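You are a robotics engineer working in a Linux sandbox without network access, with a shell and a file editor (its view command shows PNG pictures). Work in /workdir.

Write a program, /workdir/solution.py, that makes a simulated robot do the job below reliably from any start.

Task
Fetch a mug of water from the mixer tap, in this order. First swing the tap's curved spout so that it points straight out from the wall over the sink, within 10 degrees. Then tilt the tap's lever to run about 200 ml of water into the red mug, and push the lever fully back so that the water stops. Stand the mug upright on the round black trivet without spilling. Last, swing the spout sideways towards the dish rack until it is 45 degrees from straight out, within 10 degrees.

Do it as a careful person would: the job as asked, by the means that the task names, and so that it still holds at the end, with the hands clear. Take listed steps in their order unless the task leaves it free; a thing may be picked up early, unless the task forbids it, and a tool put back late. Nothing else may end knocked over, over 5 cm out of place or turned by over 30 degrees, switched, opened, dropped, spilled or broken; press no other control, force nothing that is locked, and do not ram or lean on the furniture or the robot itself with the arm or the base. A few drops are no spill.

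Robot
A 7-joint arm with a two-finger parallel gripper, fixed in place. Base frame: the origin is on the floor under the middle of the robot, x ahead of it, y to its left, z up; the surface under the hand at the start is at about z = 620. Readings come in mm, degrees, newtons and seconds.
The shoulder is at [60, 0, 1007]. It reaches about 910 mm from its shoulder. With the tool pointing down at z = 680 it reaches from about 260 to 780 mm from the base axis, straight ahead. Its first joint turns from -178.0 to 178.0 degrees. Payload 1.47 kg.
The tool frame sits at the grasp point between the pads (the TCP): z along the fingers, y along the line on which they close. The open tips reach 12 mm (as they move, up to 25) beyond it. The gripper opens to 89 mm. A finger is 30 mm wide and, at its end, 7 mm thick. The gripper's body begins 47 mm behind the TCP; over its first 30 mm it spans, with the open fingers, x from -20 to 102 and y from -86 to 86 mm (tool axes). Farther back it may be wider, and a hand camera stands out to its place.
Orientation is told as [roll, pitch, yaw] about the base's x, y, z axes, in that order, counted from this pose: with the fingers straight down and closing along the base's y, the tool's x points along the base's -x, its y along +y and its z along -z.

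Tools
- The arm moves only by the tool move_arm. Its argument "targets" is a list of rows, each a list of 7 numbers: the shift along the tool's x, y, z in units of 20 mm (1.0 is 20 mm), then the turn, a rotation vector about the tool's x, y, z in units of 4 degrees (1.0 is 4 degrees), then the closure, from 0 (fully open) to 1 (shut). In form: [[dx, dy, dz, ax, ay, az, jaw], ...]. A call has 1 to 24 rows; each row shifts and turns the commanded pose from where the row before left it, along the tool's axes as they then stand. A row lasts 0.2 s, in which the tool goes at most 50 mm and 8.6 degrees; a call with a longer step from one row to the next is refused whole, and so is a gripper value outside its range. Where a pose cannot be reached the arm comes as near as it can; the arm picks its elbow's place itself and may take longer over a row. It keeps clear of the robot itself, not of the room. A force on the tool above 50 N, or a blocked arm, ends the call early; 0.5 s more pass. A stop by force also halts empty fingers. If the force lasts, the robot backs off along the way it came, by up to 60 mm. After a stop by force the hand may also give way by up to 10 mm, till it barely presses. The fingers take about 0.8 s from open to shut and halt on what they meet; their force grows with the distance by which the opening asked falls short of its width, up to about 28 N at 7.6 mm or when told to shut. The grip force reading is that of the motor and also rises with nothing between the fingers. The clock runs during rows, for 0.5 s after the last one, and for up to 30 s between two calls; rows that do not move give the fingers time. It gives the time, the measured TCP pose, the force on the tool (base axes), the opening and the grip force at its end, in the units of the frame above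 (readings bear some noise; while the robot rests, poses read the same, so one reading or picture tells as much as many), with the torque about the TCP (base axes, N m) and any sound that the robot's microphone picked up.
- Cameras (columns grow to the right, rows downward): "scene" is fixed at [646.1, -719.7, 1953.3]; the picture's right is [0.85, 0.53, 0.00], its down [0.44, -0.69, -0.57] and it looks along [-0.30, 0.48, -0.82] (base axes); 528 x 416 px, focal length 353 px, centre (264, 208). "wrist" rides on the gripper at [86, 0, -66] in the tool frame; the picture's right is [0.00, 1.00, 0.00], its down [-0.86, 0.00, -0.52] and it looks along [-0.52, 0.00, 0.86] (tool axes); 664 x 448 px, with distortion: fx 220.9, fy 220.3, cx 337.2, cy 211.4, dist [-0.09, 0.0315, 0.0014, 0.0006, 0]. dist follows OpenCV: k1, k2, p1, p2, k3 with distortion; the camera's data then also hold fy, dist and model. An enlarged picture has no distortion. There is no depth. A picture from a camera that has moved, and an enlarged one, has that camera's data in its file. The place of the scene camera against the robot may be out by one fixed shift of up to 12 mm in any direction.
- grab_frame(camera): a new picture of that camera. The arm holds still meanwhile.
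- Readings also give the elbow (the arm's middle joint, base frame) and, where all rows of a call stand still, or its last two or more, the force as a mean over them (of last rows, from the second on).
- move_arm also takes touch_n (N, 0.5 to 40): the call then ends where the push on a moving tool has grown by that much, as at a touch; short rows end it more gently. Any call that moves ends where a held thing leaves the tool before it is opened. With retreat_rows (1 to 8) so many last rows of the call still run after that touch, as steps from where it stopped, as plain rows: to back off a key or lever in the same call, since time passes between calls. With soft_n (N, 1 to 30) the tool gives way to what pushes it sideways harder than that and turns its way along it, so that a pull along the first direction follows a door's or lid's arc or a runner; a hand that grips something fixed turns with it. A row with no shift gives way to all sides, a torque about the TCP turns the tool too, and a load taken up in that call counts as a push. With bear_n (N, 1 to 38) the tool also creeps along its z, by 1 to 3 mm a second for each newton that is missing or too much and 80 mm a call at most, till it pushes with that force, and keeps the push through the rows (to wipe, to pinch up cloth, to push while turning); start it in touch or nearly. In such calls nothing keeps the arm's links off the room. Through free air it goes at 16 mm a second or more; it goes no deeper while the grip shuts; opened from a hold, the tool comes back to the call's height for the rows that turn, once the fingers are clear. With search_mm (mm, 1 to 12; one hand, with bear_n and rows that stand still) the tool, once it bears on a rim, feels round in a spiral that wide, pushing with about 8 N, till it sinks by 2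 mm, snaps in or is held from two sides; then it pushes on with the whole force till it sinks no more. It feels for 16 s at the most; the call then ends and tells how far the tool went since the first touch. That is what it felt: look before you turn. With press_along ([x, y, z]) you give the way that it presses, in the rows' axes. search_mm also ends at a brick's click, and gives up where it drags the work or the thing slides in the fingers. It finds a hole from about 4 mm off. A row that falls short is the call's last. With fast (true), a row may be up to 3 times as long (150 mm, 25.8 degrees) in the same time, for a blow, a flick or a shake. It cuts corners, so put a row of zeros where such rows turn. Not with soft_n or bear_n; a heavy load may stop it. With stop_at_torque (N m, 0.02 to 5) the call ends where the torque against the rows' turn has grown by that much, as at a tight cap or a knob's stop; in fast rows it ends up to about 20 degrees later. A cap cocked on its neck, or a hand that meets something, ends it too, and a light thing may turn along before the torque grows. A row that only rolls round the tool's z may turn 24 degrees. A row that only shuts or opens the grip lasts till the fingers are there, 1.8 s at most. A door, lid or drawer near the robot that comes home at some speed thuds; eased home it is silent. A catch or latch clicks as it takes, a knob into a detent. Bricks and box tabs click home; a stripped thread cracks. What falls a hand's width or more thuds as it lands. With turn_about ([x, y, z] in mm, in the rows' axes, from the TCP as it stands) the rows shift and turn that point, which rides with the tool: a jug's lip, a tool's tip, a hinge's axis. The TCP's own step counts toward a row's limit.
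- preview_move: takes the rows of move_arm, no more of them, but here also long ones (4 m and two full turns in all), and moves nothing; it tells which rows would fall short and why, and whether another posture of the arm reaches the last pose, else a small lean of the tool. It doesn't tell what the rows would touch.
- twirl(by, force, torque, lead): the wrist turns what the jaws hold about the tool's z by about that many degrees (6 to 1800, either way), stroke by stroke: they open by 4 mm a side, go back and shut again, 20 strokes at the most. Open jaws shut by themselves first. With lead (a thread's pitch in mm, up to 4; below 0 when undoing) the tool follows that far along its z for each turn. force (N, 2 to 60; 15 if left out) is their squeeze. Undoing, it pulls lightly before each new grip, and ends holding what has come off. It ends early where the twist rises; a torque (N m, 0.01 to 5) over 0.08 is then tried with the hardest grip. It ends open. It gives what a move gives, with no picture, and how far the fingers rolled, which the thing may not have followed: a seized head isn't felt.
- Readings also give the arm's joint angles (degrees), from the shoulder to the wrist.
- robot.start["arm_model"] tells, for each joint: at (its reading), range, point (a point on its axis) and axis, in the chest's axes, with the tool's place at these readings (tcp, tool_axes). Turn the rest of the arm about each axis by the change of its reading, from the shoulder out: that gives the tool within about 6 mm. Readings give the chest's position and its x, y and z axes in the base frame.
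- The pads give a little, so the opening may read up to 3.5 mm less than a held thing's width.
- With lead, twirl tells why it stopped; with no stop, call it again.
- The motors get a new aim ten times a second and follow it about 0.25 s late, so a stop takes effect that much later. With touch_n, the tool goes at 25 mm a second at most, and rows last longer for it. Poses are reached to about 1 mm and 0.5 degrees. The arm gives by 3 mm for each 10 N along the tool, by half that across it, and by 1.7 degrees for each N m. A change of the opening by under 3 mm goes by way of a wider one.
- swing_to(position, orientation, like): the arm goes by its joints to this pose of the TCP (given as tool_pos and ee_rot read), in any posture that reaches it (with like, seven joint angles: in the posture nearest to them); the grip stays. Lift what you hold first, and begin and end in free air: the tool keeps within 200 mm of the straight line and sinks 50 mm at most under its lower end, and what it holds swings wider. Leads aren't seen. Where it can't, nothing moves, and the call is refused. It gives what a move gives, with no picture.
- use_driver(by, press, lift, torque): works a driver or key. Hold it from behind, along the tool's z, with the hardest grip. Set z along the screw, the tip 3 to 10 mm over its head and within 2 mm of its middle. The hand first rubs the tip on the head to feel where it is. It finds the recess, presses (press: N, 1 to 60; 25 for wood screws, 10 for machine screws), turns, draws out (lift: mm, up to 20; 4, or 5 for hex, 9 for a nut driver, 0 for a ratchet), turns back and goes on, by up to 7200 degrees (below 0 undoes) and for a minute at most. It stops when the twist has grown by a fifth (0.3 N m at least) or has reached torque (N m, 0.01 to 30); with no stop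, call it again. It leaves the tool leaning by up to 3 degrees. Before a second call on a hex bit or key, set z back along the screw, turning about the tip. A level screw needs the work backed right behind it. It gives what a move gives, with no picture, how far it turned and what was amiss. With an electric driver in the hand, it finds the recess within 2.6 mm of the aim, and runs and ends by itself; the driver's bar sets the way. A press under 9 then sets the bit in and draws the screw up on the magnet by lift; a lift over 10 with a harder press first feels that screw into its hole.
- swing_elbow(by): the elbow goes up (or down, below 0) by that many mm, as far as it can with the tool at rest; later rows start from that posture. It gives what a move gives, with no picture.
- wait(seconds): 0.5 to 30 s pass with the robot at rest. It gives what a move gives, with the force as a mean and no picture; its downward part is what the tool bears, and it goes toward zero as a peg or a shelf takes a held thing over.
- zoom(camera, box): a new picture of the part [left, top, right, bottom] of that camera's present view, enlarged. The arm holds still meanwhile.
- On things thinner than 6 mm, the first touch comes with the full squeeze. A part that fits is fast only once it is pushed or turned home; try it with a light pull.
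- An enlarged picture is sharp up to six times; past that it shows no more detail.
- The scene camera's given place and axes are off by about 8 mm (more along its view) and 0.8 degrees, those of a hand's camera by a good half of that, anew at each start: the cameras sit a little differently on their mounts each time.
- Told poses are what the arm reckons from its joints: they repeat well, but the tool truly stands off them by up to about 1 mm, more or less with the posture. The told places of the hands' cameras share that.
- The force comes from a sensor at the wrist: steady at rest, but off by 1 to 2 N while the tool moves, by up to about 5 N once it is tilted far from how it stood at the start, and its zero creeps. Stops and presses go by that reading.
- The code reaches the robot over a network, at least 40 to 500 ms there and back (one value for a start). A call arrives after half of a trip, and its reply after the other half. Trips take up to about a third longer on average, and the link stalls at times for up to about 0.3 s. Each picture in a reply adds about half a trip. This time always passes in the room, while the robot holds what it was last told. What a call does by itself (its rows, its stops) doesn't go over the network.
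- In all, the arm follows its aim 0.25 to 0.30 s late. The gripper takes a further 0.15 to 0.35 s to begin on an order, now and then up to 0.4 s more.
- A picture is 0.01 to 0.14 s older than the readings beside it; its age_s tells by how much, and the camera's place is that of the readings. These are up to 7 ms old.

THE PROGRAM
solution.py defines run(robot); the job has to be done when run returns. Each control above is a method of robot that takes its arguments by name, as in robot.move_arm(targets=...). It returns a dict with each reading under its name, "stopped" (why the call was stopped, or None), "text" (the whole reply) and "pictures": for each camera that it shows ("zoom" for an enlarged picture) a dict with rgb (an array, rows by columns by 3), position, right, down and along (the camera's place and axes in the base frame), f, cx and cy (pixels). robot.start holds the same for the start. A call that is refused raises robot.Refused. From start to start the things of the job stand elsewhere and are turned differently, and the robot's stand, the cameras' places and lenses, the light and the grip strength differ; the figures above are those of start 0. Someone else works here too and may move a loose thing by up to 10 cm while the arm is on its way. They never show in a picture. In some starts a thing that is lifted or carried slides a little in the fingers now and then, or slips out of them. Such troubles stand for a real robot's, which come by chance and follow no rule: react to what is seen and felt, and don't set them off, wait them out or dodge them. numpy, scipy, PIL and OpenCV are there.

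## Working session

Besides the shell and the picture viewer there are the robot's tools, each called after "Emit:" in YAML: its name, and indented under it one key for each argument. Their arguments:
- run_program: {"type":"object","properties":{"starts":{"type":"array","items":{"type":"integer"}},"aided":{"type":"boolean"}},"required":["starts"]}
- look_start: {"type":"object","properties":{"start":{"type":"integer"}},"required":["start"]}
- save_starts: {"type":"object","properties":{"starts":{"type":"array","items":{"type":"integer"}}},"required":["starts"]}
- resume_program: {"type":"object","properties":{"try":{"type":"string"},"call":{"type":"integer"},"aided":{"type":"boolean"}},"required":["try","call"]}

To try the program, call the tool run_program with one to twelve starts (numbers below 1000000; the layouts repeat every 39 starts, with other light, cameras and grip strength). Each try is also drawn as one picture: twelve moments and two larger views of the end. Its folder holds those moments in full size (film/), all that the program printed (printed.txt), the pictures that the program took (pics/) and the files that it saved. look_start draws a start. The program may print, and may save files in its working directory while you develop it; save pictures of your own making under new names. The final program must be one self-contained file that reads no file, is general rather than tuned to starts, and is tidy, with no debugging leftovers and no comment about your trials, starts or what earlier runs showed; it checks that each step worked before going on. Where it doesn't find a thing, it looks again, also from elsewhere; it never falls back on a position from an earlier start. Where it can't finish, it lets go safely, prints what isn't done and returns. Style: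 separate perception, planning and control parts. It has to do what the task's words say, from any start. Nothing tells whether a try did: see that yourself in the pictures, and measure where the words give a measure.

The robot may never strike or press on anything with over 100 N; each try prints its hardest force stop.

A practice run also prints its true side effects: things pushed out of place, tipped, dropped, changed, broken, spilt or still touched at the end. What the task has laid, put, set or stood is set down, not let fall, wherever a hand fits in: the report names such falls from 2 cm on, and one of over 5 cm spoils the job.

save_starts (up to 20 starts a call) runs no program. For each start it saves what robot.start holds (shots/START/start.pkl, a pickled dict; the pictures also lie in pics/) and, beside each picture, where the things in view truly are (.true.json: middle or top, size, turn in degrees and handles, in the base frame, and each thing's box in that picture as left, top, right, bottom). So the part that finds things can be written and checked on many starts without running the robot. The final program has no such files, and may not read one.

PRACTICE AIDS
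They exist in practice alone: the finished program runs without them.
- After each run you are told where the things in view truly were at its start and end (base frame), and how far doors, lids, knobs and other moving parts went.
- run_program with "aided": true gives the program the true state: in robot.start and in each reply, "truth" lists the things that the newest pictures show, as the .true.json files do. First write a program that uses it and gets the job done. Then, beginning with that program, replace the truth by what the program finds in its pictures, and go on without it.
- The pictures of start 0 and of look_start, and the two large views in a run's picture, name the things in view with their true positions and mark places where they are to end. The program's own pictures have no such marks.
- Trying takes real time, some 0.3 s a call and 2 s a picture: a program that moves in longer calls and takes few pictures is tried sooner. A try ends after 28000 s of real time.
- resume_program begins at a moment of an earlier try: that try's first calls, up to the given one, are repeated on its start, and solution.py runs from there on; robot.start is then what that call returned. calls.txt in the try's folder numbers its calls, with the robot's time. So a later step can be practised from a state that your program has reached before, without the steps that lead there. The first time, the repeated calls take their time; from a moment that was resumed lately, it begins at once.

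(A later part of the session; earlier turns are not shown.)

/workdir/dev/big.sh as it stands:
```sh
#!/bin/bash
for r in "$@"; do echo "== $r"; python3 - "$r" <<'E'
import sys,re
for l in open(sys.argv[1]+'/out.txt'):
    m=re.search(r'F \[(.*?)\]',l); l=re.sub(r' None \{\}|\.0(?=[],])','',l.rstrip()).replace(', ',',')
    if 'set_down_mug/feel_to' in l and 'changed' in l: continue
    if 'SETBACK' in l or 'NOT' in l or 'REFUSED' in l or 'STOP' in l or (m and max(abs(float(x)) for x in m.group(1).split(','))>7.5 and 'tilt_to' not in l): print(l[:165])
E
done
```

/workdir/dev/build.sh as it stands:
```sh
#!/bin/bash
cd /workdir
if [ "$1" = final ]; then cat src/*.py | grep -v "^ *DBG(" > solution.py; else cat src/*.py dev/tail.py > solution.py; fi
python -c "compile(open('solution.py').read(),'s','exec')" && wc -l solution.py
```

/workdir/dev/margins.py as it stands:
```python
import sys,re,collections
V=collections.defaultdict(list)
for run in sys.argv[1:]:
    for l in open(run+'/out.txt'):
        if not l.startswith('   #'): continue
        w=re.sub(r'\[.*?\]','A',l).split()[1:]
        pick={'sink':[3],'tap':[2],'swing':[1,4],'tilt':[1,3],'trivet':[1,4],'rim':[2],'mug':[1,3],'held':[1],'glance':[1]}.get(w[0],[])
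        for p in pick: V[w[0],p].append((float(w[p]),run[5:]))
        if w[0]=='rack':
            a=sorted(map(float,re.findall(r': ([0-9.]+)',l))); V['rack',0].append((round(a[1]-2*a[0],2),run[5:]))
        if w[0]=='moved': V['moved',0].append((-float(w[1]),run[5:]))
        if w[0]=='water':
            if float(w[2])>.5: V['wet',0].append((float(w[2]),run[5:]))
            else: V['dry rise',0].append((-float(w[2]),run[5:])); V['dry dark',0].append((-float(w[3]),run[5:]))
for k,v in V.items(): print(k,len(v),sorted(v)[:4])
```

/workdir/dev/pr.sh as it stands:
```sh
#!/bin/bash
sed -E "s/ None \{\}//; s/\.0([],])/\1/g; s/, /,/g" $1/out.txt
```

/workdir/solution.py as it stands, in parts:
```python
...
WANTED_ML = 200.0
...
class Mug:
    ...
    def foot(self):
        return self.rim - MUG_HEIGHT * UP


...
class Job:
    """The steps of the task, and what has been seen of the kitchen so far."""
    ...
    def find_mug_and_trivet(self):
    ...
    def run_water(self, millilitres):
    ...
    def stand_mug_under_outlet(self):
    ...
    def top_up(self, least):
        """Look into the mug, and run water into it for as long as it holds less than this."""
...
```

Emit:
run_program:
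  starts: [33,34,36,37,38,64,1003,2017,3025,40004,50005,600006]

```text
start 33: the program ran to its end; ended at 221 s after 115 calls; force stops 0; side effects: none; picture: runs/018_start33/film.png
truly, at the start (base frame, mm): tap spout middle [665.0, 127.0, 1127.0], turned to -40.0 degrees (shut 0.0, open 60.0); mug middle [280.0, -608.0, 894.0], turned -90.0 degrees; trivet top [290.0, -730.0, 864.0], turned -90.0 degrees; peg jaw middle [440.0, -275.0, 965.0], turned to -1.8 degrees (shut -12.0, open 22.0); clothes peg middle [440.0, -276.0, 950.0], turned -90.0 degrees
truly, at the end (base frame, mm): tap spout middle [670.0, 20.0, 1127.0], turned to 44.7 degrees (shut 0.0, open 60.0); mug middle [288.0, -746.0, 911.0], turned -93.0 degrees; peg jaw middle [440.0, -275.0, 965.0], turned to -1.8 degrees (shut -12.0, open 22.0); clothes peg middle [440.0, -276.0, 950.0], turned -90.0 degrees; first sink socket switch middle [765.0, -166.0, 1542.0], turned to 0.0 degrees (shut 0.0, open 16.0); hand soap pump middle [749.0, -187.0, 1008.0], slid to -0.0 (shut 0.0, open 12.0); bottle wash pump middle [744.0, -253.0, 1008.0], slid to -0.0 (shut 0.0, open 12.0); second sink socket switch middle [765.0, -272.0, 1550.0], turned to 0.0 degrees (shut 0.0, open 16.0); brown cloth middle [580.0, -302.0, 926.0], its own corners [[454.0, -323.0, 900.0], [704.0, -326.0, 902.0], [703.0, -294.0, 871.0], [457.0, -297.0, 876.0]], 26% lying open
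truly, parts that move: tap spout turns from 0 (shut) to 60 (open) degrees: -40 at the start, -40.1 to 44.7 on the way, 44.7 at the end; peg jaw turns from -12 (shut) to 22 (open) degrees: -1.8 at the start, -1.8 to -1.8 on the way, -1.8 at the end; hand soap pump slides from 0 (shut) to 12 (open) mm: -0 at the start, -0 to -0 on the way, -0 at the end; bottle wash pump slides from 0 (shut) to 12 (open) mm: -0 at the start, -0 to -0 on the way, -0 at the end; first sink socket switch turns from 0 (shut) to 16 (open) degrees: 0 at the start, 0 to 0 on the way, 0 at the end; second sink socket switch turns from 0 (shut) to 16 (open) degrees: 0 at the start, 0 to 0 on the way, 0 at the end; scouring cream flip cap turns from 0 (shut) to 150 (open) degrees: -0 at the start, -0 to -0 on the way, -0 at the end; dish soap pump slides from 0 (shut) to 12 (open) mm: -0 at the start, -0 to -0 on the way, -0 at the end
Done: about 198 ml in the mug, spout 45 degrees towards the rack.

start 34: the program ran to its end; ended at 219 s after 134 calls; force stops 0; side effects: none; picture: runs/018_start34/film.png
truly, at the start (base frame, mm): tap spout middle [665.0, 177.0, 1127.0], turned to -40.0 degrees (shut 0.0, open 60.0); mug middle [280.0, -558.0, 894.0], turned -90.0 degrees; trivet top [290.0, -680.0, 864.0], turned -90.0 degrees; peg jaw middle [440.0, -225.0, 965.0], turned to -1.8 degrees (shut -12.0, open 22.0); clothes peg middle [440.0, -226.0, 950.0], turned -90.0 degrees
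truly, at the end (base frame, mm): tap spout middle [670.0, 70.0, 1127.0], turned to 44.9 degrees (shut 0.0, open 60.0); mug middle [287.0, -695.0, 911.0], turned -97.0 degrees; peg jaw middle [440.0, -225.0, 965.0], turned to -1.8 degrees (shut -12.0, open 22.0); clothes peg middle [440.0, -226.0, 950.0], turned -90.0 degrees; first sink socket switch middle [765.0, -116.0, 1542.0], turned to 0.0 degrees (shut 0.0, open 16.0); hand soap pump middle [749.0, -137.0, 1008.0], slid to -0.0 (shut 0.0, open 12.0); bottle wash pump middle [744.0, -203.0, 1008.0], slid to -0.0 (shut 0.0, open 12.0); brown cloth middle [580.0, -252.0, 926.0], its own corners [[454.0, -273.0, 900.0], [704.0, -276.0, 902.0], [703.0, -244.0, 871.0], [457.0, -247.0, 876.0]], 26% lying open; second sink socket switch middle [765.0, -222.0, 1550.0], turned to 0.0 degrees (shut 0.0, open 16.0); clear plastic tub middle [595.0, -351.0, 921.0], turned -90.0 degrees
truly, parts that move: tap spout turns from 0 (shut) to 60 (open) degrees: -40 at the start, -40 to 44.9 on the way, 44.9 at the end; peg jaw turns from -12 (shut) to 22 (open) degrees: -1.8 at the start, -1.8 to -1.8 on the way, -1.8 at the end; first sink socket switch turns from 0 (shut) to 16 (open) degrees: 0 at the start, 0 to 0 on the way, 0 at the end; hand soap pump slides from 0 (shut) to 12 (open) mm: -0 at the start, -0 to -0 on the way, -0 at the end; bottle wash pump slides from 0 (shut) to 12 (open) mm: -0 at the start, -0 to -0 on the way, -0 at the end; second sink socket switch turns from 0 (shut) to 16 (open) degrees: 0 at the start, 0 to 0 on the way, 0 at the end; scouring cream flip cap turns from 0 (shut) to 150 (open) degrees: -0 at the start, -0 to -0 on the way, -0 at the end; dish soap pump slides from 0 (shut) to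 12 (open) mm: -0 at the start, -0 to -0 on the way, -0 at the end
Done: about 200 ml in the mug, spout 45 degrees towards the rack.

start 36: the program ran to its end; ended at 245 s after 154 calls; force stops 0; side effects: none; picture: runs/018_start36/film.png
truly, at the start (base frame, mm): tap spout middle [665.0, 177.0, 1127.0], turned to -40.0 degrees (shut 0.0, open 60.0); mug middle [280.0, -558.0, 894.0], turned -90.0 degrees; trivet top [290.0, -680.0, 864.0], turned -90.0 degrees; peg jaw middle [440.0, -225.0, 965.0], turned to -1.8 degrees (shut -12.0, open 22.0); clothes peg middle [440.0, -226.0, 950.0], turned -90.0 degrees; brown cloth middle [580.0, -252.0, 926.0], its own corners [[454.0, -273.0, 900.0], [704.0, -276.0, 902.0], [703.0, -244.0, 871.0], [457.0, -247.0, 876.0]], 26% lying open
truly, at the end (base frame, mm): tap spout middle [670.0, 70.0, 1127.0], turned to 44.6 degrees (shut 0.0, open 60.0); mug middle [288.0, -697.0, 911.0], turned -99.0 degrees; peg jaw middle [440.0, -225.0, 965.0], turned to -1.8 degrees (shut -12.0, open 22.0); clothes peg middle [440.0, -226.0, 950.0], turned -90.0 degrees; hand soap pump middle [749.0, -137.0, 1008.0], slid to -0.0 (shut 0.0, open 12.0); bottle wash pump middle [744.0, -203.0, 1008.0], slid to -0.0 (shut 0.0, open 12.0); brown cloth middle [580.0, -252.0, 926.0], its own corners [[454.0, -273.0, 900.0], [704.0, -276.0, 902.0], [703.0, -244.0, 871.0], [457.0, -247.0, 876.0]], 26% lying open; second sink socket switch middle [765.0, -222.0, 1550.0], turned to 0.0 degrees (shut 0.0, open 16.0); clear plastic tub middle [595.0, -351.0, 921.0], turned -90.0 degrees
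truly, parts that move: tap spout turns from 0 (shut) to 60 (open) degrees: -40 at the start, -40 to 44.6 on the way, 44.6 at the end; peg jaw turns from -12 (shut) to 22 (open) degrees: -1.8 at the start, -1.8 to -1.8 on the way, -1.8 at the end; hand soap pump slides from 0 (shut) to 12 (open) mm: -0 at the start, -0 to -0 on the way, -0 at the end; bottle wash pump slides from 0 (shut) to 12 (open) mm: -0 at the start, -0 to -0 on the way, -0 at the end; second sink socket switch turns from 0 (shut) to 16 (open) degrees: 0 at the start, 0 to 0 on the way, 0 at the end; scouring cream flip cap turns from 0 (shut) to 150 (open) degrees: -0 at the start, -0 to -0 on the way, -0 at the end; dish soap pump slides from 0 (shut) to 12 (open) mm: -0 at the start, -0 to -0 on the way, -0 at the end; tap lever turns from 0 (shut) to 30 (open) degrees: 0 at the start, 0 to 12.8 on the way, 0 at the end
Done: about 198 ml in the mug, spout 45 degrees towards the rack.

start 37: the program ran to its end; ended at 212 s after 116 calls; force stops 0; side effects: none; picture: runs/018_start37/film.png
truly, at the start (base frame, mm): tap spout middle [665.0, 177.0, 1127.0], turned to -40.0 degrees (shut 0.0, open 60.0); mug middle [280.0, -558.0, 894.0], turned -90.0 degrees; trivet top [290.0, -680.0, 864.0], turned -90.0 degrees; peg jaw middle [440.0, -225.0, 965.0], turned to -1.8 degrees (shut -12.0, open 22.0); clothes peg middle [440.0, -226.0, 950.0], turned -90.0 degrees; brown cloth middle [580.0, -252.0, 926.0], its own corners [[454.0, -273.0, 900.0], [704.0, -276.0, 902.0], [703.0, -244.0, 871.0], [457.0, -247.0, 876.0]], 26% lying open
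truly, at the end (base frame, mm): tap spout middle [669.0, 71.0, 1127.0], turned to 44.4 degrees (shut 0.0, open 60.0); mug middle [291.0, -698.0, 911.0], turned -94.0 degrees; peg jaw middle [440.0, -225.0, 965.0], turned to -1.8 degrees (shut -12.0, open 22.0); clothes peg middle [440.0, -226.0, 950.0], turned -90.0 degrees; first sink socket switch middle [765.0, -116.0, 1542.0], turned to 0.0 degrees (shut 0.0, open 16.0); hand soap pump middle [749.0, -137.0, 1008.0], slid to -0.0 (shut 0.0, open 12.0); bottle wash pump middle [744.0, -203.0, 1008.0], slid to -0.0 (shut 0.0, open 12.0); brown cloth middle [580.0, -252.0, 926.0], its own corners [[454.0, -273.0, 900.0], [704.0, -276.0, 902.0], [703.0, -244.0, 871.0], [457.0, -247.0, 876.0]], 26% lying open; second sink socket switch middle [765.0, -222.0, 1550.0], turned to 0.0 degrees (shut 0.0, open 16.0); clear plastic tub middle [595.0, -351.0, 921.0], turned -90.0 degrees
truly, parts that move: tap spout turns from 0 (shut) to 60 (open) degrees: -40 at the start, -40.3 to 44.4 on the way, 44.4 at the end; peg jaw turns from -12 (shut) to 22 (open) degrees: -1.8 at the start, -1.8 to -1.8 on the way, -1.8 at the end; first sink socket switch turns from 0 (shut) to 16 (open) degrees: 0 at the start, 0 to 0 on the way, 0 at the end; hand soap pump slides from 0 (shut) to 12 (open) mm: -0 at the start, -0 to -0 on the way, -0 at the end; bottle wash pump slides from 0 (shut) to 12 (open) mm: -0 at the start, -0 to -0 on the way, -0 at the end; second sink socket switch turns from 0 (shut) to 16 (open) degrees: 0 at the start, 0 to 0 on the way, 0 at the end; scouring cream flip cap turns from 0 (shut) to 150 (open) degrees: -0 at the start, -0 to -0 on the way, -0 at the end; dish soap pump slides from 0 (shut) to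 12 (open) mm: -0 at the start, -0 to -0 on the way, -0 at the end
Done: about 204 ml in the mug, spout 44 degrees towards the rack.

start 38: the program ran to its end; ended at 255 s after 135 calls; force stops 0; side effects: none; picture: runs/018_start38/film.png
truly, at the start (base frame, mm): tap spout middle [665.0, 177.0, 1127.0], turned to -40.0 degrees (shut 0.0, open 60.0); mug middle [280.0, -558.0, 894.0], turned -90.0 degrees; trivet top [290.0, -680.0, 864.0], turned -90.0 degrees; peg jaw middle [440.0, -225.0, 965.0], turned to -1.8 degrees (shut -12.0, open 22.0); clothes peg middle [440.0, -226.0, 950.0], turned -90.0 degrees
truly, at the end (base frame, mm): tap spout middle [670.0, 70.0, 1127.0], turned to 44.6 degrees (shut 0.0, open 60.0); mug middle [288.0, -693.0, 911.0], turned -97.0 degrees; peg jaw middle [440.0, -225.0, 965.0], turned to -1.8 degrees (shut -12.0, open 22.0); clothes peg middle [440.0, -226.0, 950.0], turned -90.0 degrees; first sink socket switch middle [765.0, -116.0, 1542.0], turned to 0.0 degrees (shut 0.0, open 16.0); hand soap pump middle [749.0, -137.0, 1008.0], slid to -0.0 (shut 0.0, open 12.0); bottle wash pump middle [744.0, -203.0, 1008.0], slid to -0.0 (shut 0.0, open 12.0); second sink socket switch middle [765.0, -222.0, 1550.0], turned to 0.0 degrees (shut 0.0, open 16.0); brown cloth middle [580.0, -252.0, 926.0], its own corners [[454.0, -273.0, 900.0], [704.0, -276.0, 902.0], [703.0, -244.0, 871.0], [457.0, -247.0, 876.0]], 26% lying open
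truly, parts that move: tap spout turns from 0 (shut) to 60 (open) degrees: -40 at the start, -40.2 to 44.6 on the way, 44.6 at the end; peg jaw turns from -12 (shut) to 22 (open) degrees: -1.8 at the start, -1.8 to -1.8 on the way, -1.8 at the end; first sink socket switch turns from 0 (shut) to 16 (open) degrees: 0 at the start, 0 to 0 on the way, 0 at the end; hand soap pump slides from 0 (shut) to 12 (open) mm: -0 at the start, -0 to -0 on the way, -0 at the end; bottle wash pump slides from 0 (shut) to 12 (open) mm: -0 at the start, -0 to -0 on the way, -0 at the end; second sink socket switch turns from 0 (shut) to 16 (open) degrees: 0 at the start, 0 to 0 on the way, 0 at the end; scouring cream flip cap turns from 0 (shut) to 150 (open) degrees: -0 at the start, -0 to -0 on the way, -0 at the end; dish soap pump slides from 0 (shut) to 12 (open) mm: -0 at the start, -0 to -0 on the way, -0 at the end
Done: about 190 ml in the mug, spout 45 degrees towards the rack.

start 64: the program ran to its end; ended at 188 s after 119 calls; force stops 0; side effects: none; picture: runs/018_start64/film.png
truly, at the start (base frame, mm): tap spout middle [765.0, 177.0, 1127.0], turned to -40.0 degrees (shut 0.0, open 60.0); mug middle [380.0, -558.0, 894.0], turned -90.0 degrees; trivet top [390.0, -680.0, 864.0], turned -90.0 degrees
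truly, at the end (base frame, mm): tap spout middle [770.0, 70.0, 1127.0], turned to 44.8 degrees (shut 0.0, open 60.0); mug middle [391.0, -695.0, 911.0], turned -90.0 degrees; peg jaw middle [540.0, -225.0, 965.0], turned to -1.8 degrees (shut -12.0, open 22.0); clothes peg middle [540.0, -226.0, 950.0], turned -90.0 degrees; first sink socket switch middle [865.0, -116.0, 1542.0], turned to 0.0 degrees (shut 0.0, open 16.0); hand soap pump middle [849.0, -137.0, 1008.0], slid to -0.0 (shut 0.0, open 12.0); bottle wash pump middle [844.0, -203.0, 1008.0], slid to -0.0 (shut 0.0, open 12.0); brown cloth middle [680.0, -252.0, 926.0], its own corners [[554.0, -273.0, 900.0], [804.0, -276.0, 902.0], [803.0, -244.0, 871.0], [557.0, -247.0, 876.0]], 26% lying open; second sink socket switch middle [865.0, -222.0, 1550.0], turned to 0.0 degrees (shut 0.0, open 16.0); clear plastic tub middle [695.0, -351.0, 921.0], turned -90.0 degrees
truly, parts that move: tap spout turns from 0 (shut) to 60 (open) degrees: -40 at the start, -40.1 to 44.8 on the way, 44.8 at the end; peg jaw turns from -12 (shut) to 22 (open) degrees: -1.8 at the start, -1.8 to -1.8 on the way, -1.8 at the end; hand soap pump slides from 0 (shut) to 12 (open) mm: -0 at the start, -0 to -0 on the way, -0 at the end; bottle wash pump slides from 0 (shut) to 12 (open) mm: -0 at the start, -0 to -0 on the way, -0 at the end; first sink socket switch turns from 0 (shut) to 16 (open) degrees: 0 at the start, 0 to 0 on the way, 0 at the end; second sink socket switch turns from 0 (shut) to 16 (open) degrees: 0 at the start, 0 to 0 on the way, 0 at the end; scouring cream flip cap turns from 0 (shut) to 150 (open) degrees: -0 at the start, -0 to -0 on the way, -0 at the end; dish soap pump slides from 0 (shut) to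 12 (open) mm: -0 at the start, -0 to -0 on the way, -0 at the end
Done: about 200 ml in the mug, spout 45 degrees towards the rack.

start 1003: the program ran to its end; ended at 190 s after 116 calls; force stops 0; side effects: none; picture: runs/018_start1003/film.png
truly, at the start (base frame, mm): tap spout middle [665.0, 177.0, 1127.0], turned to -40.0 degrees (shut 0.0, open 60.0); mug middle [280.0, -558.0, 894.0], turned -90.0 degrees; trivet top [290.0, -680.0, 864.0], turned -90.0 degrees; clear plastic bag middle [348.0, 537.0, 1016.0]; round cleaning brush middle [297.0, 537.0, 993.0], turned -90.0 degrees
truly, at the end (base frame, mm): tap spout middle [670.0, 70.0, 1127.0], turned to 44.8 degrees (shut 0.0, open 60.0); mug middle [291.0, -699.0, 911.0], turned -93.0 degrees; peg jaw middle [440.0, -225.0, 965.0], turned to -1.8 degrees (shut -12.0, open 22.0); clothes peg middle [440.0, -226.0, 950.0], turned -90.0 degrees; hand soap pump middle [749.0, -137.0, 1008.0], slid to -0.0 (shut 0.0, open 12.0); bottle wash pump middle [744.0, -203.0, 1008.0], slid to -0.0 (shut 0.0, open 12.0); brown cloth middle [580.0, -252.0, 926.0], its own corners [[454.0, -273.0, 900.0], [704.0, -276.0, 902.0], [703.0, -244.0, 871.0], [457.0, -247.0, 876.0]], 26% lying open
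truly, parts that move: tap spout turns from 0 (shut) to 60 (open) degrees: -40 at the start, -40.4 to 44.8 on the way, 44.8 at the end; peg jaw turns from -12 (shut) to 22 (open) degrees: -1.8 at the start, -1.8 to -1.8 on the way, -1.8 at the end; hand soap pump slides from 0 (shut) to 12 (open) mm: -0 at the start, -0 to -0 on the way, -0 at the end; bottle wash pump slides from 0 (shut) to 12 (open) mm: -0 at the start, -0 to -0 on the way, -0 at the end; scouring cream flip cap turns from 0 (shut) to 150 (open) degrees: -0 at the start, -0 to -0 on the way, -0 at the end; dish soap pump slides from 0 (shut) to 12 (open) mm: -0 at the start, -0 to -0 on the way, -0 at the end; tap lever turns from 0 (shut) to 30 (open) degrees: 0 at the start, 0 to 13.6 on the way, -0 at the end; spray trigger turns from 0 (shut) to 26 (open) degrees: -0 at the start, -0 to -0 on the way, -0 at the end
Done: about 206 ml in the mug, spout 45 degrees towards the rack.

start 2017: the program ran to its end; ended at 192 s after 118 calls; force stops 0; side effects: none; picture: runs/018_start2017/film.png
truly, at the start (base frame, mm): tap spout middle [665.0, 177.0, 1127.0], turned to -40.0 degrees (shut 0.0, open 60.0); mug middle [280.0, -558.0, 894.0], turned -90.0 degrees; trivet top [290.0, -680.0, 864.0], turned -90.0 degrees; peg jaw middle [440.0, -225.0, 965.0], turned to -1.8 degrees (shut -12.0, open 22.0); clothes peg middle [440.0, -226.0, 950.0], turned -90.0 degrees
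truly, at the end (base frame, mm): tap spout middle [670.0, 70.0, 1127.0], turned to 44.8 degrees (shut 0.0, open 60.0); mug middle [287.0, -697.0, 911.0], turned -97.0 degrees; peg jaw middle [440.0, -225.0, 965.0], turned to -1.8 degrees (shut -12.0, open 22.0); clothes peg middle [440.0, -226.0, 950.0], turned -90.0 degrees; first sink socket switch middle [765.0, -116.0, 1542.0], turned to 0.0 degrees (shut 0.0, open 16.0); hand soap pump middle [749.0, -137.0, 1008.0], slid to -0.0 (shut 0.0, open 12.0); bottle wash pump middle [744.0, -203.0, 1008.0], slid to -0.0 (shut 0.0, open 12.0); brown cloth middle [580.0, -252.0, 926.0], its own corners [[454.0, -273.0, 900.0], [704.0, -276.0, 902.0], [703.0, -244.0, 871.0], [457.0, -247.0, 876.0]], 26% lying open; clear plastic tub middle [595.0, -351.0, 921.0], turned -90.0 degrees
truly, parts that move: tap spout turns from 0 (shut) to 60 (open) degrees: -40 at the start, -40 to 44.8 on the way, 44.8 at the end; peg jaw turns from -12 (shut) to 22 (open) degrees: -1.8 at the start, -1.8 to -1.8 on the way, -1.8 at the end; first sink socket switch turns from 0 (shut) to 16 (open) degrees: 0 at the start, 0 to 0 on the way, 0 at the end; hand soap pump slides from 0 (shut) to 12 (open) mm: -0 at the start, -0 to -0 on the way, -0 at the end; bottle wash pump slides from 0 (shut) to 12 (open) mm: -0 at the start, -0 to -0 on the way, -0 at the end; scouring cream flip cap turns from 0 (shut) to 150 (open) degrees: -0 at the start, -0 to -0 on the way, -0 at the end; dish soap pump slides from 0 (shut) to 12 (open) mm: -0 at the start, -0 to -0 on the way, -0 at the end; tap lever turns from 0 (shut) to 30 (open) degrees: 0 at the start, 0 to 13.7 on the way, 0 at the end
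Done: about 208 ml in the mug, spout 45 degrees towards the rack.

start 3025: the program ran to its end; ended at 210 s after 115 calls; force stops 0; side effects: none; picture: runs/018_start3025/film.png
truly, at the start (base frame, mm): tap spout middle [665.0, 227.0, 1127.0], turned to -40.0 degrees (shut 0.0, open 60.0); mug middle [280.0, -508.0, 894.0], turned -90.0 degrees; trivet top [290.0, -630.0, 864.0], turned -90.0 degrees; peg jaw middle [440.0, -175.0, 965.0], turned to -1.8 degrees (shut -12.0, open 22.0); clothes peg middle [440.0, -176.0, 950.0], turned -90.0 degrees
truly, at the end (base frame, mm): tap spout middle [670.0, 120.0, 1127.0], turned to 45.0 degrees (shut 0.0, open 60.0); mug middle [289.0, -644.0, 911.0], turned -94.0 degrees; peg jaw middle [440.0, -175.0, 965.0], turned to -1.8 degrees (shut -12.0, open 22.0); clothes peg middle [440.0, -176.0, 950.0], turned -90.0 degrees; hand soap pump middle [749.0, -87.0, 1008.0], slid to -0.0 (shut 0.0, open 12.0); bottle wash pump middle [744.0, -153.0, 1008.0], slid to -0.0 (shut 0.0, open 12.0); brown cloth middle [580.0, -202.0, 926.0], its own corners [[454.0, -223.0, 900.0], [704.0, -226.0, 902.0], [703.0, -194.0, 871.0], [457.0, -197.0, 876.0]], 26% lying open; clear plastic tub middle [595.0, -301.0, 921.0], turned -90.0 degrees
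truly, parts that move: tap spout turns from 0 (shut) to 60 (open) degrees: -40 at the start, -40 to 45 on the way, 45 at the end; peg jaw turns from -12 (shut) to 22 (open) degrees: -1.8 at the start, -1.8 to -1.8 on the way, -1.8 at the end; hand soap pump slides from 0 (shut) to 12 (open) mm: -0 at the start, -0 to -0 on the way, -0 at the end; bottle wash pump slides from 0 (shut) to 12 (open) mm: -0 at the start, -0 to -0 on the way, -0 at the end; scouring cream flip cap turns from 0 (shut) to 150 (open) degrees: -0 at the start, -0 to -0 on the way, -0 at the end; dish soap pump slides from 0 (shut) to 12 (open) mm: -0 at the start, -0 to -0 on the way, -0 at the end; tap lever turns from 0 (shut) to 30 (open) degrees: 0 at the start, 0 to 13.2 on the way, 0 at the end; spray trigger turns from 0 (shut) to 26 (open) degrees: -0 at the start, -0 to -0 on the way, -0 at the end
Done: about 210 ml in the mug, spout 45 degrees towards the rack.

start 40004: the program ran to its end; ended at 201 s after 115 calls; force stops 0; side effects: none; picture: runs/018_start40004/film.png
truly, at the start (base frame, mm): tap spout middle [665.0, 227.0, 1127.0], turned to -40.0 degrees (shut 0.0, open 60.0); mug middle [280.0, -508.0, 894.0], turned -90.0 degrees; trivet top [290.0, -630.0, 864.0], turned -90.0 degrees
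truly, at the end (base frame, mm): tap spout middle [670.0, 120.0, 1127.0], turned to 44.7 degrees (shut 0.0, open 60.0); mug middle [288.0, -646.0, 911.0], turned -94.0 degrees; peg jaw middle [440.0, -175.0, 965.0], turned to -1.8 degrees (shut -12.0, open 22.0); clothes peg middle [440.0, -176.0, 950.0], turned -90.0 degrees; first sink socket switch middle [765.0, -66.0, 1542.0], turned to 0.0 degrees (shut 0.0, open 16.0); hand soap pump middle [749.0, -87.0, 1008.0], slid to -0.0 (shut 0.0, open 12.0); bottle wash pump middle [744.0, -153.0, 1008.0], slid to -0.0 (shut 0.0, open 12.0); second sink socket switch middle [765.0, -172.0, 1550.0], turned to 0.0 degrees (shut 0.0, open 16.0); brown cloth middle [580.0, -202.0, 926.0], its own corners [[454.0, -223.0, 900.0], [704.0, -226.0, 902.0], [703.0, -194.0, 871.0], [457.0, -197.0, 876.0]], 26% lying open
truly, parts that move: tap spout turns from 0 (shut) to 60 (open) degrees: -40 at the start, -40.3 to 44.7 on the way, 44.7 at the end; peg jaw turns from -12 (shut) to 22 (open) degrees: -1.8 at the start, -1.8 to -1.8 on the way, -1.8 at the end; first sink socket switch turns from 0 (shut) to 16 (open) degrees: 0 at the start, 0 to 0 on the way, 0 at the end; hand soap pump slides from 0 (shut) to 12 (open) mm: -0 at the start, -0 to -0 on the way, -0 at the end; bottle wash pump slides from 0 (shut) to 12 (open) mm: -0 at the start, -0 to -0 on the way, -0 at the end; second sink socket switch turns from 0 (shut) to 16 (open) degrees: 0 at the start, 0 to 0 on the way, 0 at the end; scouring cream flip cap turns from 0 (shut) to 150 (open) degrees: -0 at the start, -0 to -0 on the way, -0 at the end; dish soap pump slides from 0 (shut) to 12 (open) mm: -0 at the start, -0 to -0 on the way, -0 at the end
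Done: about 202 ml in the mug, spout 45 degrees towards the rack.

start 50005: the program ran to its end; ended at 192 s after 116 calls; force stops 0; side effects: none; picture: runs/018_start50005/film.png
truly, at the start (base frame, mm): tap spout middle [665.0, 227.0, 1127.0], turned to -40.0 degrees (shut 0.0, open 60.0); mug middle [280.0, -508.0, 894.0], turned -90.0 degrees; trivet top [290.0, -630.0, 864.0], turned -90.0 degrees; peg jaw middle [440.0, -175.0, 965.0], turned to -1.8 degrees (shut -12.0, open 22.0); clothes peg middle [440.0, -176.0, 950.0], turned -90.0 degrees
truly, at the end (base frame, mm): tap spout middle [670.0, 120.0, 1127.0], turned to 45.1 degrees (shut 0.0, open 60.0); mug middle [289.0, -647.0, 911.0], turned -94.0 degrees; peg jaw middle [440.0, -175.0, 965.0], turned to -1.8 degrees (shut -12.0, open 22.0); clothes peg middle [440.0, -176.0, 950.0], turned -90.0 degrees; hand soap pump middle [749.0, -87.0, 1008.0], slid to -0.0 (shut 0.0, open 12.0); bottle wash pump middle [744.0, -153.0, 1008.0], slid to -0.0 (shut 0.0, open 12.0); brown cloth middle [580.0, -202.0, 926.0], its own corners [[454.0, -223.0, 900.0], [704.0, -226.0, 902.0], [703.0, -194.0, 871.0], [457.0, -197.0, 876.0]], 26% lying open; clear plastic tub middle [595.0, -301.0, 921.0], turned -90.0 degrees
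truly, parts that move: tap spout turns from 0 (shut) to 60 (open) degrees: -40 at the start, -40 to 45.1 on the way, 45.1 at the end; peg jaw turns from -12 (shut) to 22 (open) degrees: -1.8 at the start, -1.8 to -1.8 on the way, -1.8 at the end; hand soap pump slides from 0 (shut) to 12 (open) mm: -0 at the start, -0 to -0 on the way, -0 at the end; bottle wash pump slides from 0 (shut) to 12 (open) mm: -0 at the start, -0 to -0 on the way, -0 at the end; scouring cream flip cap turns from 0 (shut) to 150 (open) degrees: -0 at the start, -0 to -0 on the way, -0 at the end; dish soap pump slides from 0 (shut) to 12 (open) mm: -0 at the start, -0 to -0 on the way, -0 at the end; tap lever turns from 0 (shut) to 30 (open) degrees: 0 at the start, 0 to 13.8 on the way, 0 at the end; spray trigger turns from 0 (shut) to 26 (open) degrees: -0 at the start, -0 to -0 on the way, -0 at the end
Done: about 200 ml in the mug, spout 45 degrees towards the rack.

start 600006: the program ran to its end; ended at 217 s after 116 calls; force stops 0; side effects: none; picture: runs/018_start600006/film.png
truly, at the start (base frame, mm): tap spout middle [665.0, 127.0, 1127.0], turned to -40.0 degrees (shut 0.0, open 60.0); mug middle [280.0, -608.0, 894.0], turned -90.0 degrees; trivet top [290.0, -730.0, 864.0], turned -90.0 degrees; peg jaw middle [440.0, -275.0, 965.0], turned to -1.8 degrees (shut -12.0, open 22.0); clothes peg middle [440.0, -276.0, 950.0], turned -90.0 degrees
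truly, at the end (base frame, mm): tap spout middle [669.0, 20.0, 1127.0], turned to 44.5 degrees (shut 0.0, open 60.0); mug middle [289.0, -748.0, 911.0], turned -93.0 degrees; peg jaw middle [440.0, -275.0, 965.0], turned to -1.8 degrees (shut -12.0, open 22.0); clothes peg middle [440.0, -276.0, 950.0], turned -90.0 degrees; first sink socket switch middle [765.0, -166.0, 1542.0], turned to 0.0 degrees (shut 0.0, open 16.0); hand soap pump middle [749.0, -187.0, 1008.0], slid to -0.0 (shut 0.0, open 12.0); bottle wash pump middle [744.0, -253.0, 1008.0], slid to -0.0 (shut 0.0, open 12.0); brown cloth middle [580.0, -302.0, 926.0], its own corners [[454.0, -323.0, 900.0], [704.0, -326.0, 902.0], [703.0, -294.0, 871.0], [457.0, -297.0, 876.0]], 26% lying open; second sink socket switch middle [765.0, -272.0, 1550.0], turned to 0.0 degrees (shut 0.0, open 16.0); clear plastic tub middle [595.0, -401.0, 921.0], turned -90.0 degrees
truly, parts that move: tap spout turns from 0 (shut) to 60 (open) degrees: -40 at the start, -40 to 44.5 on the way, 44.5 at the end; peg jaw turns from -12 (shut) to 22 (open) degrees: -1.8 at the start, -1.8 to -1.8 on the way, -1.8 at the end; hand soap pump slides from 0 (shut) to 12 (open) mm: -0 at the start, -0 to -0 on the way, -0 at the end; bottle wash pump slides from 0 (shut) to 12 (open) mm: -0 at the start, -0 to -0 on the way, -0 at the end; first sink socket switch turns from 0 (shut) to 16 (open) degrees: 0 at the start, 0 to 0 on the way, 0 at the end; second sink socket switch turns from 0 (shut) to 16 (open) degrees: 0 at the start, 0 to 0 on the way, 0 at the end; scouring cream flip cap turns from 0 (shut) to 150 (open) degrees: -0 at the start, -0 to -0 on the way, -0 at the end; dish soap pump slides from 0 (shut) to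 12 (open) mm: -0 at the start, -0 to -0 on the way, -0 at the end
Done: about 208 ml in the mug, spout 45 degrees towards the rack.
```

```bash
cd /workdir; dev/big.sh runs/018_* | cut -c1-150; python dev/margins.py runs/017_* runs/018_*; for s in 34 36 38; do echo "== $s"; dev/pr.sh runs/018_start$s | sed -E 's/ q \[[^]]*\]//' | grep -E -B3 -A7 "clear_lost_mug/grip|SETBACK the mug slid" | grep -E "follow|settle|glance |slid|SETB" | cut -c1-130; grep "# water" runs/018_start$s/out.txt | tr '\n' ';'; done
```

```text
== runs/018_start1003
== runs/018_start2017
== runs/018_start3025
== runs/018_start33
== runs/018_start34
18 check_or_swing/follow 17 30.5 [539,126.1,1153] F [8.2,1.7,0.8] w 23.1 ff 27.8 q [-10,-30,24,134,0,27,16]
   # SETBACK the mug slid in the fingers
== runs/018_start36
   # SETBACK the mug slid in the fingers
   # SETBACK the mug slid in the fingers
== runs/018_start37
== runs/018_start38
85 check_or_move/move_mug/follow 24 162.9 [455.9,28,787.7] F [0.4,0,-0.4] w 66.7 ff 0.1 q [6,6,-12,146,61,35,-128] STOP stopped in row 10: the held th
   # SETBACK the mug slipped out of the fingers
== runs/018_start40004
== runs/018_start50005
== runs/018_start600006
== runs/018_start64
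('sink', 3) 72 [(0.76, '017_start17'), (0.76, '017_start30'), (0.77, '017_start30'), (0.77, '017_start30')]
('tap', 2) 48 [(0.75, '018_start64'), (0.78, '018_start33'), (0.78, '018_start600006'), (0.79, '018_start38')]
('rack', 0) 48 [(0.35, '018_start64'), (0.35, '018_start64'), (0.43, '018_start1003'), (0.43, '018_start1003')]
('swing', 1) 96 [(0.58, '017_start32'), (0.59, '018_start36'), (0.61, '017_start30'), (0.61, '018_start50005')]
('swing', 4) 96 [(0.68, '017_start28'), (0.68, '017_start29'), (0.68, '018_start33'), (0.68, '018_start38')]
('trivet', 1) 73 [(0.5, '017_start30'), (0.6, '017_start28'), (0.65, '018_start33'), (0.66, '017_start29')]
('trivet', 4) 73 [(1.0, '017_start14'), (1.0, '017_start14'), (1.0, '017_start14'), (1.0, '017_start17')]
('glance', 1) 27 [(0.62, '017_start25'), (0.66, '018_start2017'), (0.67, '017_start14'), (0.67, '018_start33')]
('rim', 2) 344 [(0.61, '018_start2017'), (0.62, '018_start1003'), (0.64, '018_start64'), (0.67, '017_start14')]
('mug', 1) 165 [(0.79, '018_start1003'), (0.82, '018_start1003'), (0.88, '018_start1003'), (0.88, '018_start1003')]
('mug', 3) 165 [(0.89, '018_start1003'), (0.89, '018_start1003'), (0.89, '018_start1003'), (0.89, '018_start33')]
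('dry rise', 0) 24 [(-0.06, '018_start2017'), (-0.06, '018_start33'), (-0.05, '017_start31'), (-0.05, '017_start32')]
('dry dark', 0) 24 [(-0.45, '018_start1003'), (-0.44, '017_start22'), (-0.44, '017_start28'), (-0.44, '018_start3025')]
('held', 1) 104 [(0.5, '018_start2017'), (0.54, '017_start19'), (0.54, '017_start19'), (0.54, '017_start31')]
('tilt', 1) 48 [(0.85, '018_start2017'), (0.87, '018_start38'), (0.88, '018_start38'), (0.89, '017_start19')]
('tilt', 3) 48 [(0.89, '018_start34'), (0.93, '017_start19'), (0.93, '017_start19'), (0.93, '018_start3025')]
('moved', 0) 24 [(-0.0, '017_start14'), (-0.0, '017_start17'), (-0.0, '017_start19'), (-0.0, '017_start22')]
('wet', 0) 51 [(1.19, '018_start50005'), (1.27, '018_start1003'), (1.3, '018_start1003'), (1.3, '018_start1003')]
== 34
46 set_down_mug/let_go_of_mug/follow 6 69.0 [283,-545.6,1043.9] F [0.5,0.2,-0.4] w 88.8 ff 0.1
   # SETBACK the mug slid in the fingers
47 hover_over_mug/go/follow 1 69.9 [281.3,-540.2,1013.1] F [0.3,0.5,-0.6] w 88.8 ff 0.1
48 check_or_move/hover_over_mug/close_up/settle 0 71.1 [281.4,-539.9,1012.7] F [0.11,0.08,-0.23] w 88.8 ff 0.0
50 move_mug/pick_up_mug/follow 3 72.7 [281.5,-540.1,965.7] F [0.2,-0.1,-0.1] w 88.8 ff 0.1
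51 move_mug/pick_up_mug/feel_to/settle 0 73.9 [281.4,-540.2,965.7] F [0.26,0,-0.13] w 88.8 ff 0.0
   # water 79.50 0.03 0.41;   # water 35.50 1.94 0.84;   # water 36.00 1.91 0.85;   # water 36.00 1.79 0.81;== 36
92 set_down_mug/let_go_of_mug/follow 6 147.3 [504.8,125.8,815.5] F [-0.7,-0.6,-0.7] w 88.7 ff 0.0
   # SETBACK the mug slid in the fingers
93 hover_over_mug/go/follow 1 148.2 [505.6,125.4,785.7] F [-0.5,-0.5,-0.3] w 88.7 ff 0.0
94 check_or_pour/hover_over_mug/close_up/settle 0 149.4 [505.3,125.4,785.6] F [-0.34,-0.37,-0.08] w 88.7 ff 0.1
111 set_down_mug/let_go_of_mug/follow 6 170.7 [504.6,129.4,816.3] F [-0.4,-0.2,-0.5] w 88.7 ff 0.0
   # SETBACK the mug slid in the fingers
112 hover_over_mug/go/follow 1 171.5 [506.4,126.9,786.2] F [-0.9,-0.7,-0.3] w 88.7 ff 0.1
113 check_or_pour/hover_over_mug/close_up/settle 0 172.7 [506,126.8,786.1] F [-0.54,-0.38,-0.25] w 88.7 ff 0.0
   # water 31.50 0.02 0.42;   # water 35.50 1.55 0.84;   # water 35.50 1.52 0.84;   # water 35.50 1.56 0.84;   # water 35.50 1.53 0.84;   # water 36.50 1.52 0.81;== 38
   # slid [ 0.2 -0.4 -0.6]
85 check_or_move/move_mug/follow 24 162.9 [455.9,28,787.7] F [0.4,0,-0.4] w 66.7 ff 0.1 STOP stopped in row 10: the held thing lef
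87 move_mug/clear_lost_mug/follow 3 166.5 [454.8,28.1,827.6] F [0.2,0,-0.3] w 88.7 ff 0.0
88 look_for/glance/wide/settle 0 168.0 [454.9,28.2,827.4] F [0.34,-0.11,-0.63] w 88.7 ff 0.0
   # glance 1.00 [468.4  59.9 715.8]
   # SETBACK the mug slipped out of the fingers
91 hover_over_mug/go/follow 2 170.6 [468.6,60.1,786.2] F [0.2,-0.2,-0.2] w 88.7 ff 0.0
   # water 25.50 0.03 0.44;   # water 37.50 1.65 0.87;   # water 37.50 1.70 0.86;   # water 38.50 1.47 0.84;   # water 38.50 1.46 0.84;
```

```bash
cd /workdir && dev/pr.sh runs/018_start34 | sed -E 's/ q \[[^]]*\]//' | sed -n '/^36 /,/^46 /p' | cut -c1-150; dev/pr.sh runs/018_start36 | sed -E 's/ q \[[^]]*\]//' | sed -n '/^82 /,/^111 /p' | grep -vE "zoom|# (mug|water|miss)|hover"| cut -c1-150; dev/pr.sh runs/018_start34 | sed -E 's/ q \[[^]]*\]//' | sed -n '/^13 /,/^22 /p' | cut -c1-120
```

```text
36 move_mug/pick_up_mug/grip 3 55.4 [281.7,-540.5,915.9] F [1,0.54,0.21] w 77.7 ff 27.2
37 move_mug/pick_up_mug/follow 6 57.3 [282,-540.1,970.5] F [0.4,0.1,-3.3] w 78.0 ff 27.5
38 pick_up_mug/see_slide/wide/settle 0 58.5 [282.1,-540.3,970.8] F [0.2,-0.01,-3.24] w 78.0 ff 28.0
39 check_or_move/move_mug/pick_up_mug/see_slide/wide grab_frame
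   # held 0.75
   # rim [ 280.1 -535.8  963.2] 0.97
   # slid [ -1.9   4.3 -33.3]
40 move_mug/pick_up_mug/set_down_mug/see_slide/wide grab_frame
   # held 0.83
   # rim [ 280.1 -535.8  963.2] 0.97
   # slid [ -2.    4.5 -33.6]
41 pick_up_mug/set_down_mug/follow 2 60.1 [283.3,-545.3,975.1] F [0.4,-0.1,-3.2] w 78.0 ff 28.1
42 pick_up_mug/set_down_mug/upward_force/settle 0 61.4 [283.3,-545,974.9] F [0.29,-0.01,-3.28] w 78.0 ff 27.8
43 pick_up_mug/set_down_mug/feel_to 11 64.3 [283.1,-544.9,948.8] F [0.4,-0.8,-1.2] w 78.0 ff 27.6
44 pick_up_mug/set_down_mug/upward_force/settle 0 65.6 [283.1,-545.1,948.9] F [0.3,0.21,-0.76] w 78.0 ff 27.9
   # down 2.00 [-0.5 -0.1 -0.8] 2.52
45 set_down_mug/let_go_of_mug/grip 3 67.2 [283.1,-544.9,947.9] F [0.3,0.29,-0.01] w 88.8 ff 0.1
46 set_down_mug/let_go_of_mug/follow 6 69.0 [283,-545.6,1043.9] F [0.5,0.2,-0.4] w 88.8 ff 0.1
82 move_mug/pick_up_mug/grip 3 133.1 [505.6,126.6,689.9] F [-1,0.25,-0.01] w 77.2 ff 26.7
83 move_mug/pick_up_mug/follow 6 135.1 [505,124.4,744.1] F [-0.6,-0.7,-5.1] w 77.6 ff 26.8
84 pick_up_mug/see_slide/wide/settle 0 136.3 [505.4,124.5,744.3] F [-0.45,-0.44,-5.1] w 77.6 ff 26.5
85 check_or_move/move_mug/pick_up_mug/see_slide/wide grab_frame
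   # held 0.60
   # rim [506.3 124.7 738.8] 1.00
   # slid [  1.3   0.3 -31.3]
86 move_mug/pick_up_mug/set_down_mug/see_slide/wide grab_frame
   # held 0.62
   # rim [506.3 124.7 738.8] 1.00
   # slid [  0.9   0.2 -31.5]
87 pick_up_mug/set_down_mug/follow 2 137.8 [504.7,125.2,746.1] F [-0.5,-0.3,-5.2] w 77.6 ff 26.8
88 pick_up_mug/set_down_mug/upward_force/settle 0 139.0 [504.8,125.2,746] F [-0.59,-0.39,-5.21] w 77.6 ff 27.2
89 pick_up_mug/set_down_mug/feel_to 11 141.8 [505.1,126.1,720.6] F [-0.7,0.4,-1.9] w 77.6 ff 27.2
90 pick_up_mug/set_down_mug/upward_force/settle 0 143.0 [505,125.9,720.7] F [-0.34,0.63,-1.4] w 77.6 ff 27.1
   # down 2.00 [ 0.4  0.6 -0.3] 3.81
91 set_down_mug/let_go_of_mug/grip 3 145.5 [504.9,125.9,720.6] F [-0.67,-0.44,-0.85] w 88.7 ff 0.1
92 set_down_mug/let_go_of_mug/follow 6 147.3 [504.8,125.8,815.5] F [-0.7,-0.6,-0.7] w 88.7 ff 0.0
   # SETBACK the mug slid in the fingers
   # rim [505.3 126.7 715.5] 1.00
   # rim [505.3 126.7 715.6] 1.00
   # rim [505.3 126.7 715.5] 1.00
98 move_mug/pick_up_mug/follow 3 151.3 [505.6,126.8,739.4] F [-0.3,-0.6,-0.4] w 88.7 ff 0.1
99 move_mug/pick_up_mug/feel_to/settle 0 152.5 [505.2,126.6,739.5] F [-0.37,-0.61,-0.31] w 88.7 ff 0.1
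100 move_mug/pick_up_mug/feel_to 5 155.1 [505.1,126.5,689.4] F [-0.4,-0.5,-0.1] w 88.7 ff 0.0
101 move_mug/pick_up_mug/grip 3 157.0 [504.8,126.8,689.5] F [-0.84,-0.28,-0.03] w 77.2 ff 26.7
102 move_mug/pick_up_mug/follow 6 158.8 [505.2,125.7,744.3] F [-0.6,-0.6,-5.3] w 78.5 ff 26.9
103 pick_up_mug/see_slide/wide/settle 0 160.0 [505.5,125.6,744.1] F [-0.49,-0.47,-5.26] w 78.5 ff 26.9
104 check_or_move/move_mug/pick_up_mug/see_slide/wide grab_frame
   # held 0.62
   # rim [504.9 122.2 736.7] 1.00
   # slid [ -0.3  -3.5 -33.6]
105 move_mug/pick_up_mug/set_down_mug/see_slide/wide grab_frame
   # held 0.63
   # rim [504.9 122.2 736.7] 1.00
   # slid [ -0.6  -3.4 -33.4]
106 pick_up_mug/set_down_mug/follow 2 161.6 [506.1,130.7,748.2] F [-0.5,-0.4,-5.4] w 78.5 ff 27.0
107 pick_up_mug/set_down_mug/upward_force/settle 0 162.7 [506.3,130.4,748] F [-0.64,-0.51,-5.28] w 78.5 ff 26.5
108 pick_up_mug/set_down_mug/feel_to 11 165.6 [506,129.6,722.7] F [-1.4,-0.6,-1.3] w 78.5 ff 26.7
109 pick_up_mug/set_down_mug/upward_force/settle 0 166.8 [505.9,129.6,722.7] F [-1.36,-0.48,-0.77] w 78.5 ff 27.0
   # down 2.00 [ 0.  -0.5 -0.2] 4.51
110 set_down_mug/let_go_of_mug/grip 3 168.8 [505.8,129.6,722.6] F [-0.68,-0.39,-0.68] w 88.7 ff 0.1
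111 set_down_mug/let_go_of_mug/follow 6 170.7 [504.6,129.4,816.3] F [-0.4,-0.2,-0.5] w 88.7 ff 0.0
13 check_or_swing/look_for/see_swing/wide grab_frame
   # swing 0.72 -39.00 [-40.] 0.82
14 holding/follow 3 20.6 [554,271.6,1186.2] F [0,0.5,-0.4] w 88.8 ff 0.0
15 holding/feel_to/settle 0 21.8 [554.2,271,1186.4] F [0.09,0.23,-0.14] w 88.8 ff 0.2
16 holding/feel_to 5 24.4 [582.8,247,1153] F [0.4,0.1,-0.2] w 88.8 ff 0.0
17 holding/grip 3 26.5 [582.9,247.1,1153.1] F [0.37,0.01,0.18] w 23.1 ff 28.2
18 check_or_swing/follow 17 30.5 [539,126.1,1153] F [8.2,1.7,0.8] w 23.1 ff 27.8
19 holding/grip 3 33.4 [538.9,126.2,1152.8] F [0.37,0.4,0.08] w 88.8 ff 0.0
20 holding/follow 6 35.4 [455.6,125.6,1226.5] F [0.2,0.2,-0.2] w 88.8 ff 0.0
21 look_for/see_swing/wide/settle 0 36.6 [455.8,125.4,1226.3] F [0.39,0.27,-0.13] w 88.8 ff 0.0
22 check_or_swing/look_for/see_swing/wide grab_frame
```

```bash
cd /workdir && cat > dev/short.py <<'E'


# ---- dev: make the first pour short
_fill = Job.fill_mug
def _short(self):
    self.find_mug_and_trivet(); self.stand_mug_under_outlet()
    if self.tap.foot[0] > 800:
        self.run_water(140.0)
    else:
        self.run_water(168.0); self.top_up(0.9 * WANTED_ML)
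Job.fill_mug = _short
E
dev/build.sh; cat dev/short.py >> solution.py
```

```text
1344 solution.py
```

Emit:
run_program:
  starts: [64,33]

```text
start 64: the program ran to its end; ended at 245 s after 149 calls; force stops 0; side effects: none; picture: runs/019_start64/film.png
truly, at the start (base frame, mm): tap spout middle [765.0, 177.0, 1127.0], turned to -40.0 degrees (shut 0.0, open 60.0); mug middle [380.0, -558.0, 894.0], turned -90.0 degrees; trivet top [390.0, -680.0, 864.0], turned -90.0 degrees
truly, at the end (base frame, mm): tap spout middle [770.0, 70.0, 1127.0], turned to 44.8 degrees (shut 0.0, open 60.0); mug middle [391.0, -697.0, 911.0], turned -90.0 degrees; peg jaw middle [540.0, -225.0, 965.0], turned to -1.8 degrees (shut -12.0, open 22.0); clothes peg middle [540.0, -226.0, 950.0], turned -90.0 degrees; first sink socket switch middle [865.0, -116.0, 1542.0], turned to 0.0 degrees (shut 0.0, open 16.0); hand soap pump middle [849.0, -137.0, 1008.0], slid to -0.0 (shut 0.0, open 12.0); bottle wash pump middle [844.0, -203.0, 1008.0], slid to -0.0 (shut 0.0, open 12.0); brown cloth middle [680.0, -252.0, 926.0], its own corners [[554.0, -273.0, 900.0], [804.0, -276.0, 902.0], [803.0, -244.0, 871.0], [557.0, -247.0, 876.0]], 26% lying open; second sink socket switch middle [865.0, -222.0, 1550.0], turned to 0.0 degrees (shut 0.0, open 16.0)
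truly, parts that move: tap spout turns from 0 (shut) to 60 (open) degrees: -40 at the start, -40 to 44.8 on the way, 44.8 at the end; peg jaw turns from -12 (shut) to 22 (open) degrees: -1.8 at the start, -1.8 to -1.8 on the way, -1.8 at the end; hand soap pump slides from 0 (shut) to 12 (open) mm: -0 at the start, -0 to -0 on the way, -0 at the end; bottle wash pump slides from 0 (shut) to 12 (open) mm: -0 at the start, -0 to -0 on the way, -0 at the end; first sink socket switch turns from 0 (shut) to 16 (open) degrees: 0 at the start, 0 to 0 on the way, 0 at the end; second sink socket switch turns from 0 (shut) to 16 (open) degrees: 0 at the start, 0 to 0 on the way, 0 at the end; scouring cream flip cap turns from 0 (shut) to 150 (open) degrees: -0 at the start, -0 to -0 on the way, -0 at the end; dish soap pump slides from 0 (shut) to 12 (open) mm: -0 at the start, -0 to -0 on the way, -0 at the end
Done: about 194 ml in the mug, spout 45 degrees towards the rack.

start 33: the program ran to its end; ended at 261 s after 136 calls; force stops 0; side effects: none; picture: runs/019_start33/film.png
truly, at the start (base frame, mm): tap spout middle [665.0, 127.0, 1127.0], turned to -40.0 degrees (shut 0.0, open 60.0); mug middle [280.0, -608.0, 894.0], turned -90.0 degrees; trivet top [290.0, -730.0, 864.0], turned -90.0 degrees; peg jaw middle [440.0, -275.0, 965.0], turned to -1.8 degrees (shut -12.0, open 22.0); clothes peg middle [440.0, -276.0, 950.0], turned -90.0 degrees
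truly, at the end (base frame, mm): tap spout middle [670.0, 20.0, 1127.0], turned to 44.9 degrees (shut 0.0, open 60.0); mug middle [290.0, -746.0, 911.0], turned -94.0 degrees; peg jaw middle [440.0, -275.0, 965.0], turned to -1.8 degrees (shut -12.0, open 22.0); clothes peg middle [440.0, -276.0, 950.0], turned -90.0 degrees; first sink socket switch middle [765.0, -166.0, 1542.0], turned to 0.0 degrees (shut 0.0, open 16.0); hand soap pump middle [749.0, -187.0, 1008.0], slid to -0.0 (shut 0.0, open 12.0); bottle wash pump middle [744.0, -253.0, 1008.0], slid to -0.0 (shut 0.0, open 12.0); brown cloth middle [580.0, -302.0, 926.0], its own corners [[454.0, -323.0, 900.0], [704.0, -326.0, 902.0], [703.0, -294.0, 871.0], [457.0, -297.0, 876.0]], 26% lying open; second sink socket switch middle [765.0, -272.0, 1550.0], turned to 0.0 degrees (shut 0.0, open 16.0); clear plastic tub middle [595.0, -401.0, 921.0], turned -90.0 degrees
truly, parts that move: tap spout turns from 0 (shut) to 60 (open) degrees: -40 at the start, -40 to 44.9 on the way, 44.9 at the end; peg jaw turns from -12 (shut) to 22 (open) degrees: -1.8 at the start, -1.8 to -1.8 on the way, -1.8 at the end; hand soap pump slides from 0 (shut) to 12 (open) mm: -0 at the start, -0 to -0 on the way, -0 at the end; bottle wash pump slides from 0 (shut) to 12 (open) mm: -0 at the start, -0 to -0 on the way, -0 at the end; first sink socket switch turns from 0 (shut) to 16 (open) degrees: 0 at the start, 0 to 0 on the way, 0 at the end; second sink socket switch turns from 0 (shut) to 16 (open) degrees: 0 at the start, 0 to 0 on the way, 0 at the end; scouring cream flip cap turns from 0 (shut) to 150 (open) degrees: -0 at the start, -0 to -0 on the way, -0 at the end; dish soap pump slides from 0 (shut) to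 12 (open) mm: -0 at the start, -0 to -0 on the way, -0 at the end
Done: about 206 ml in the mug, spout 45 degrees towards the rack.
```

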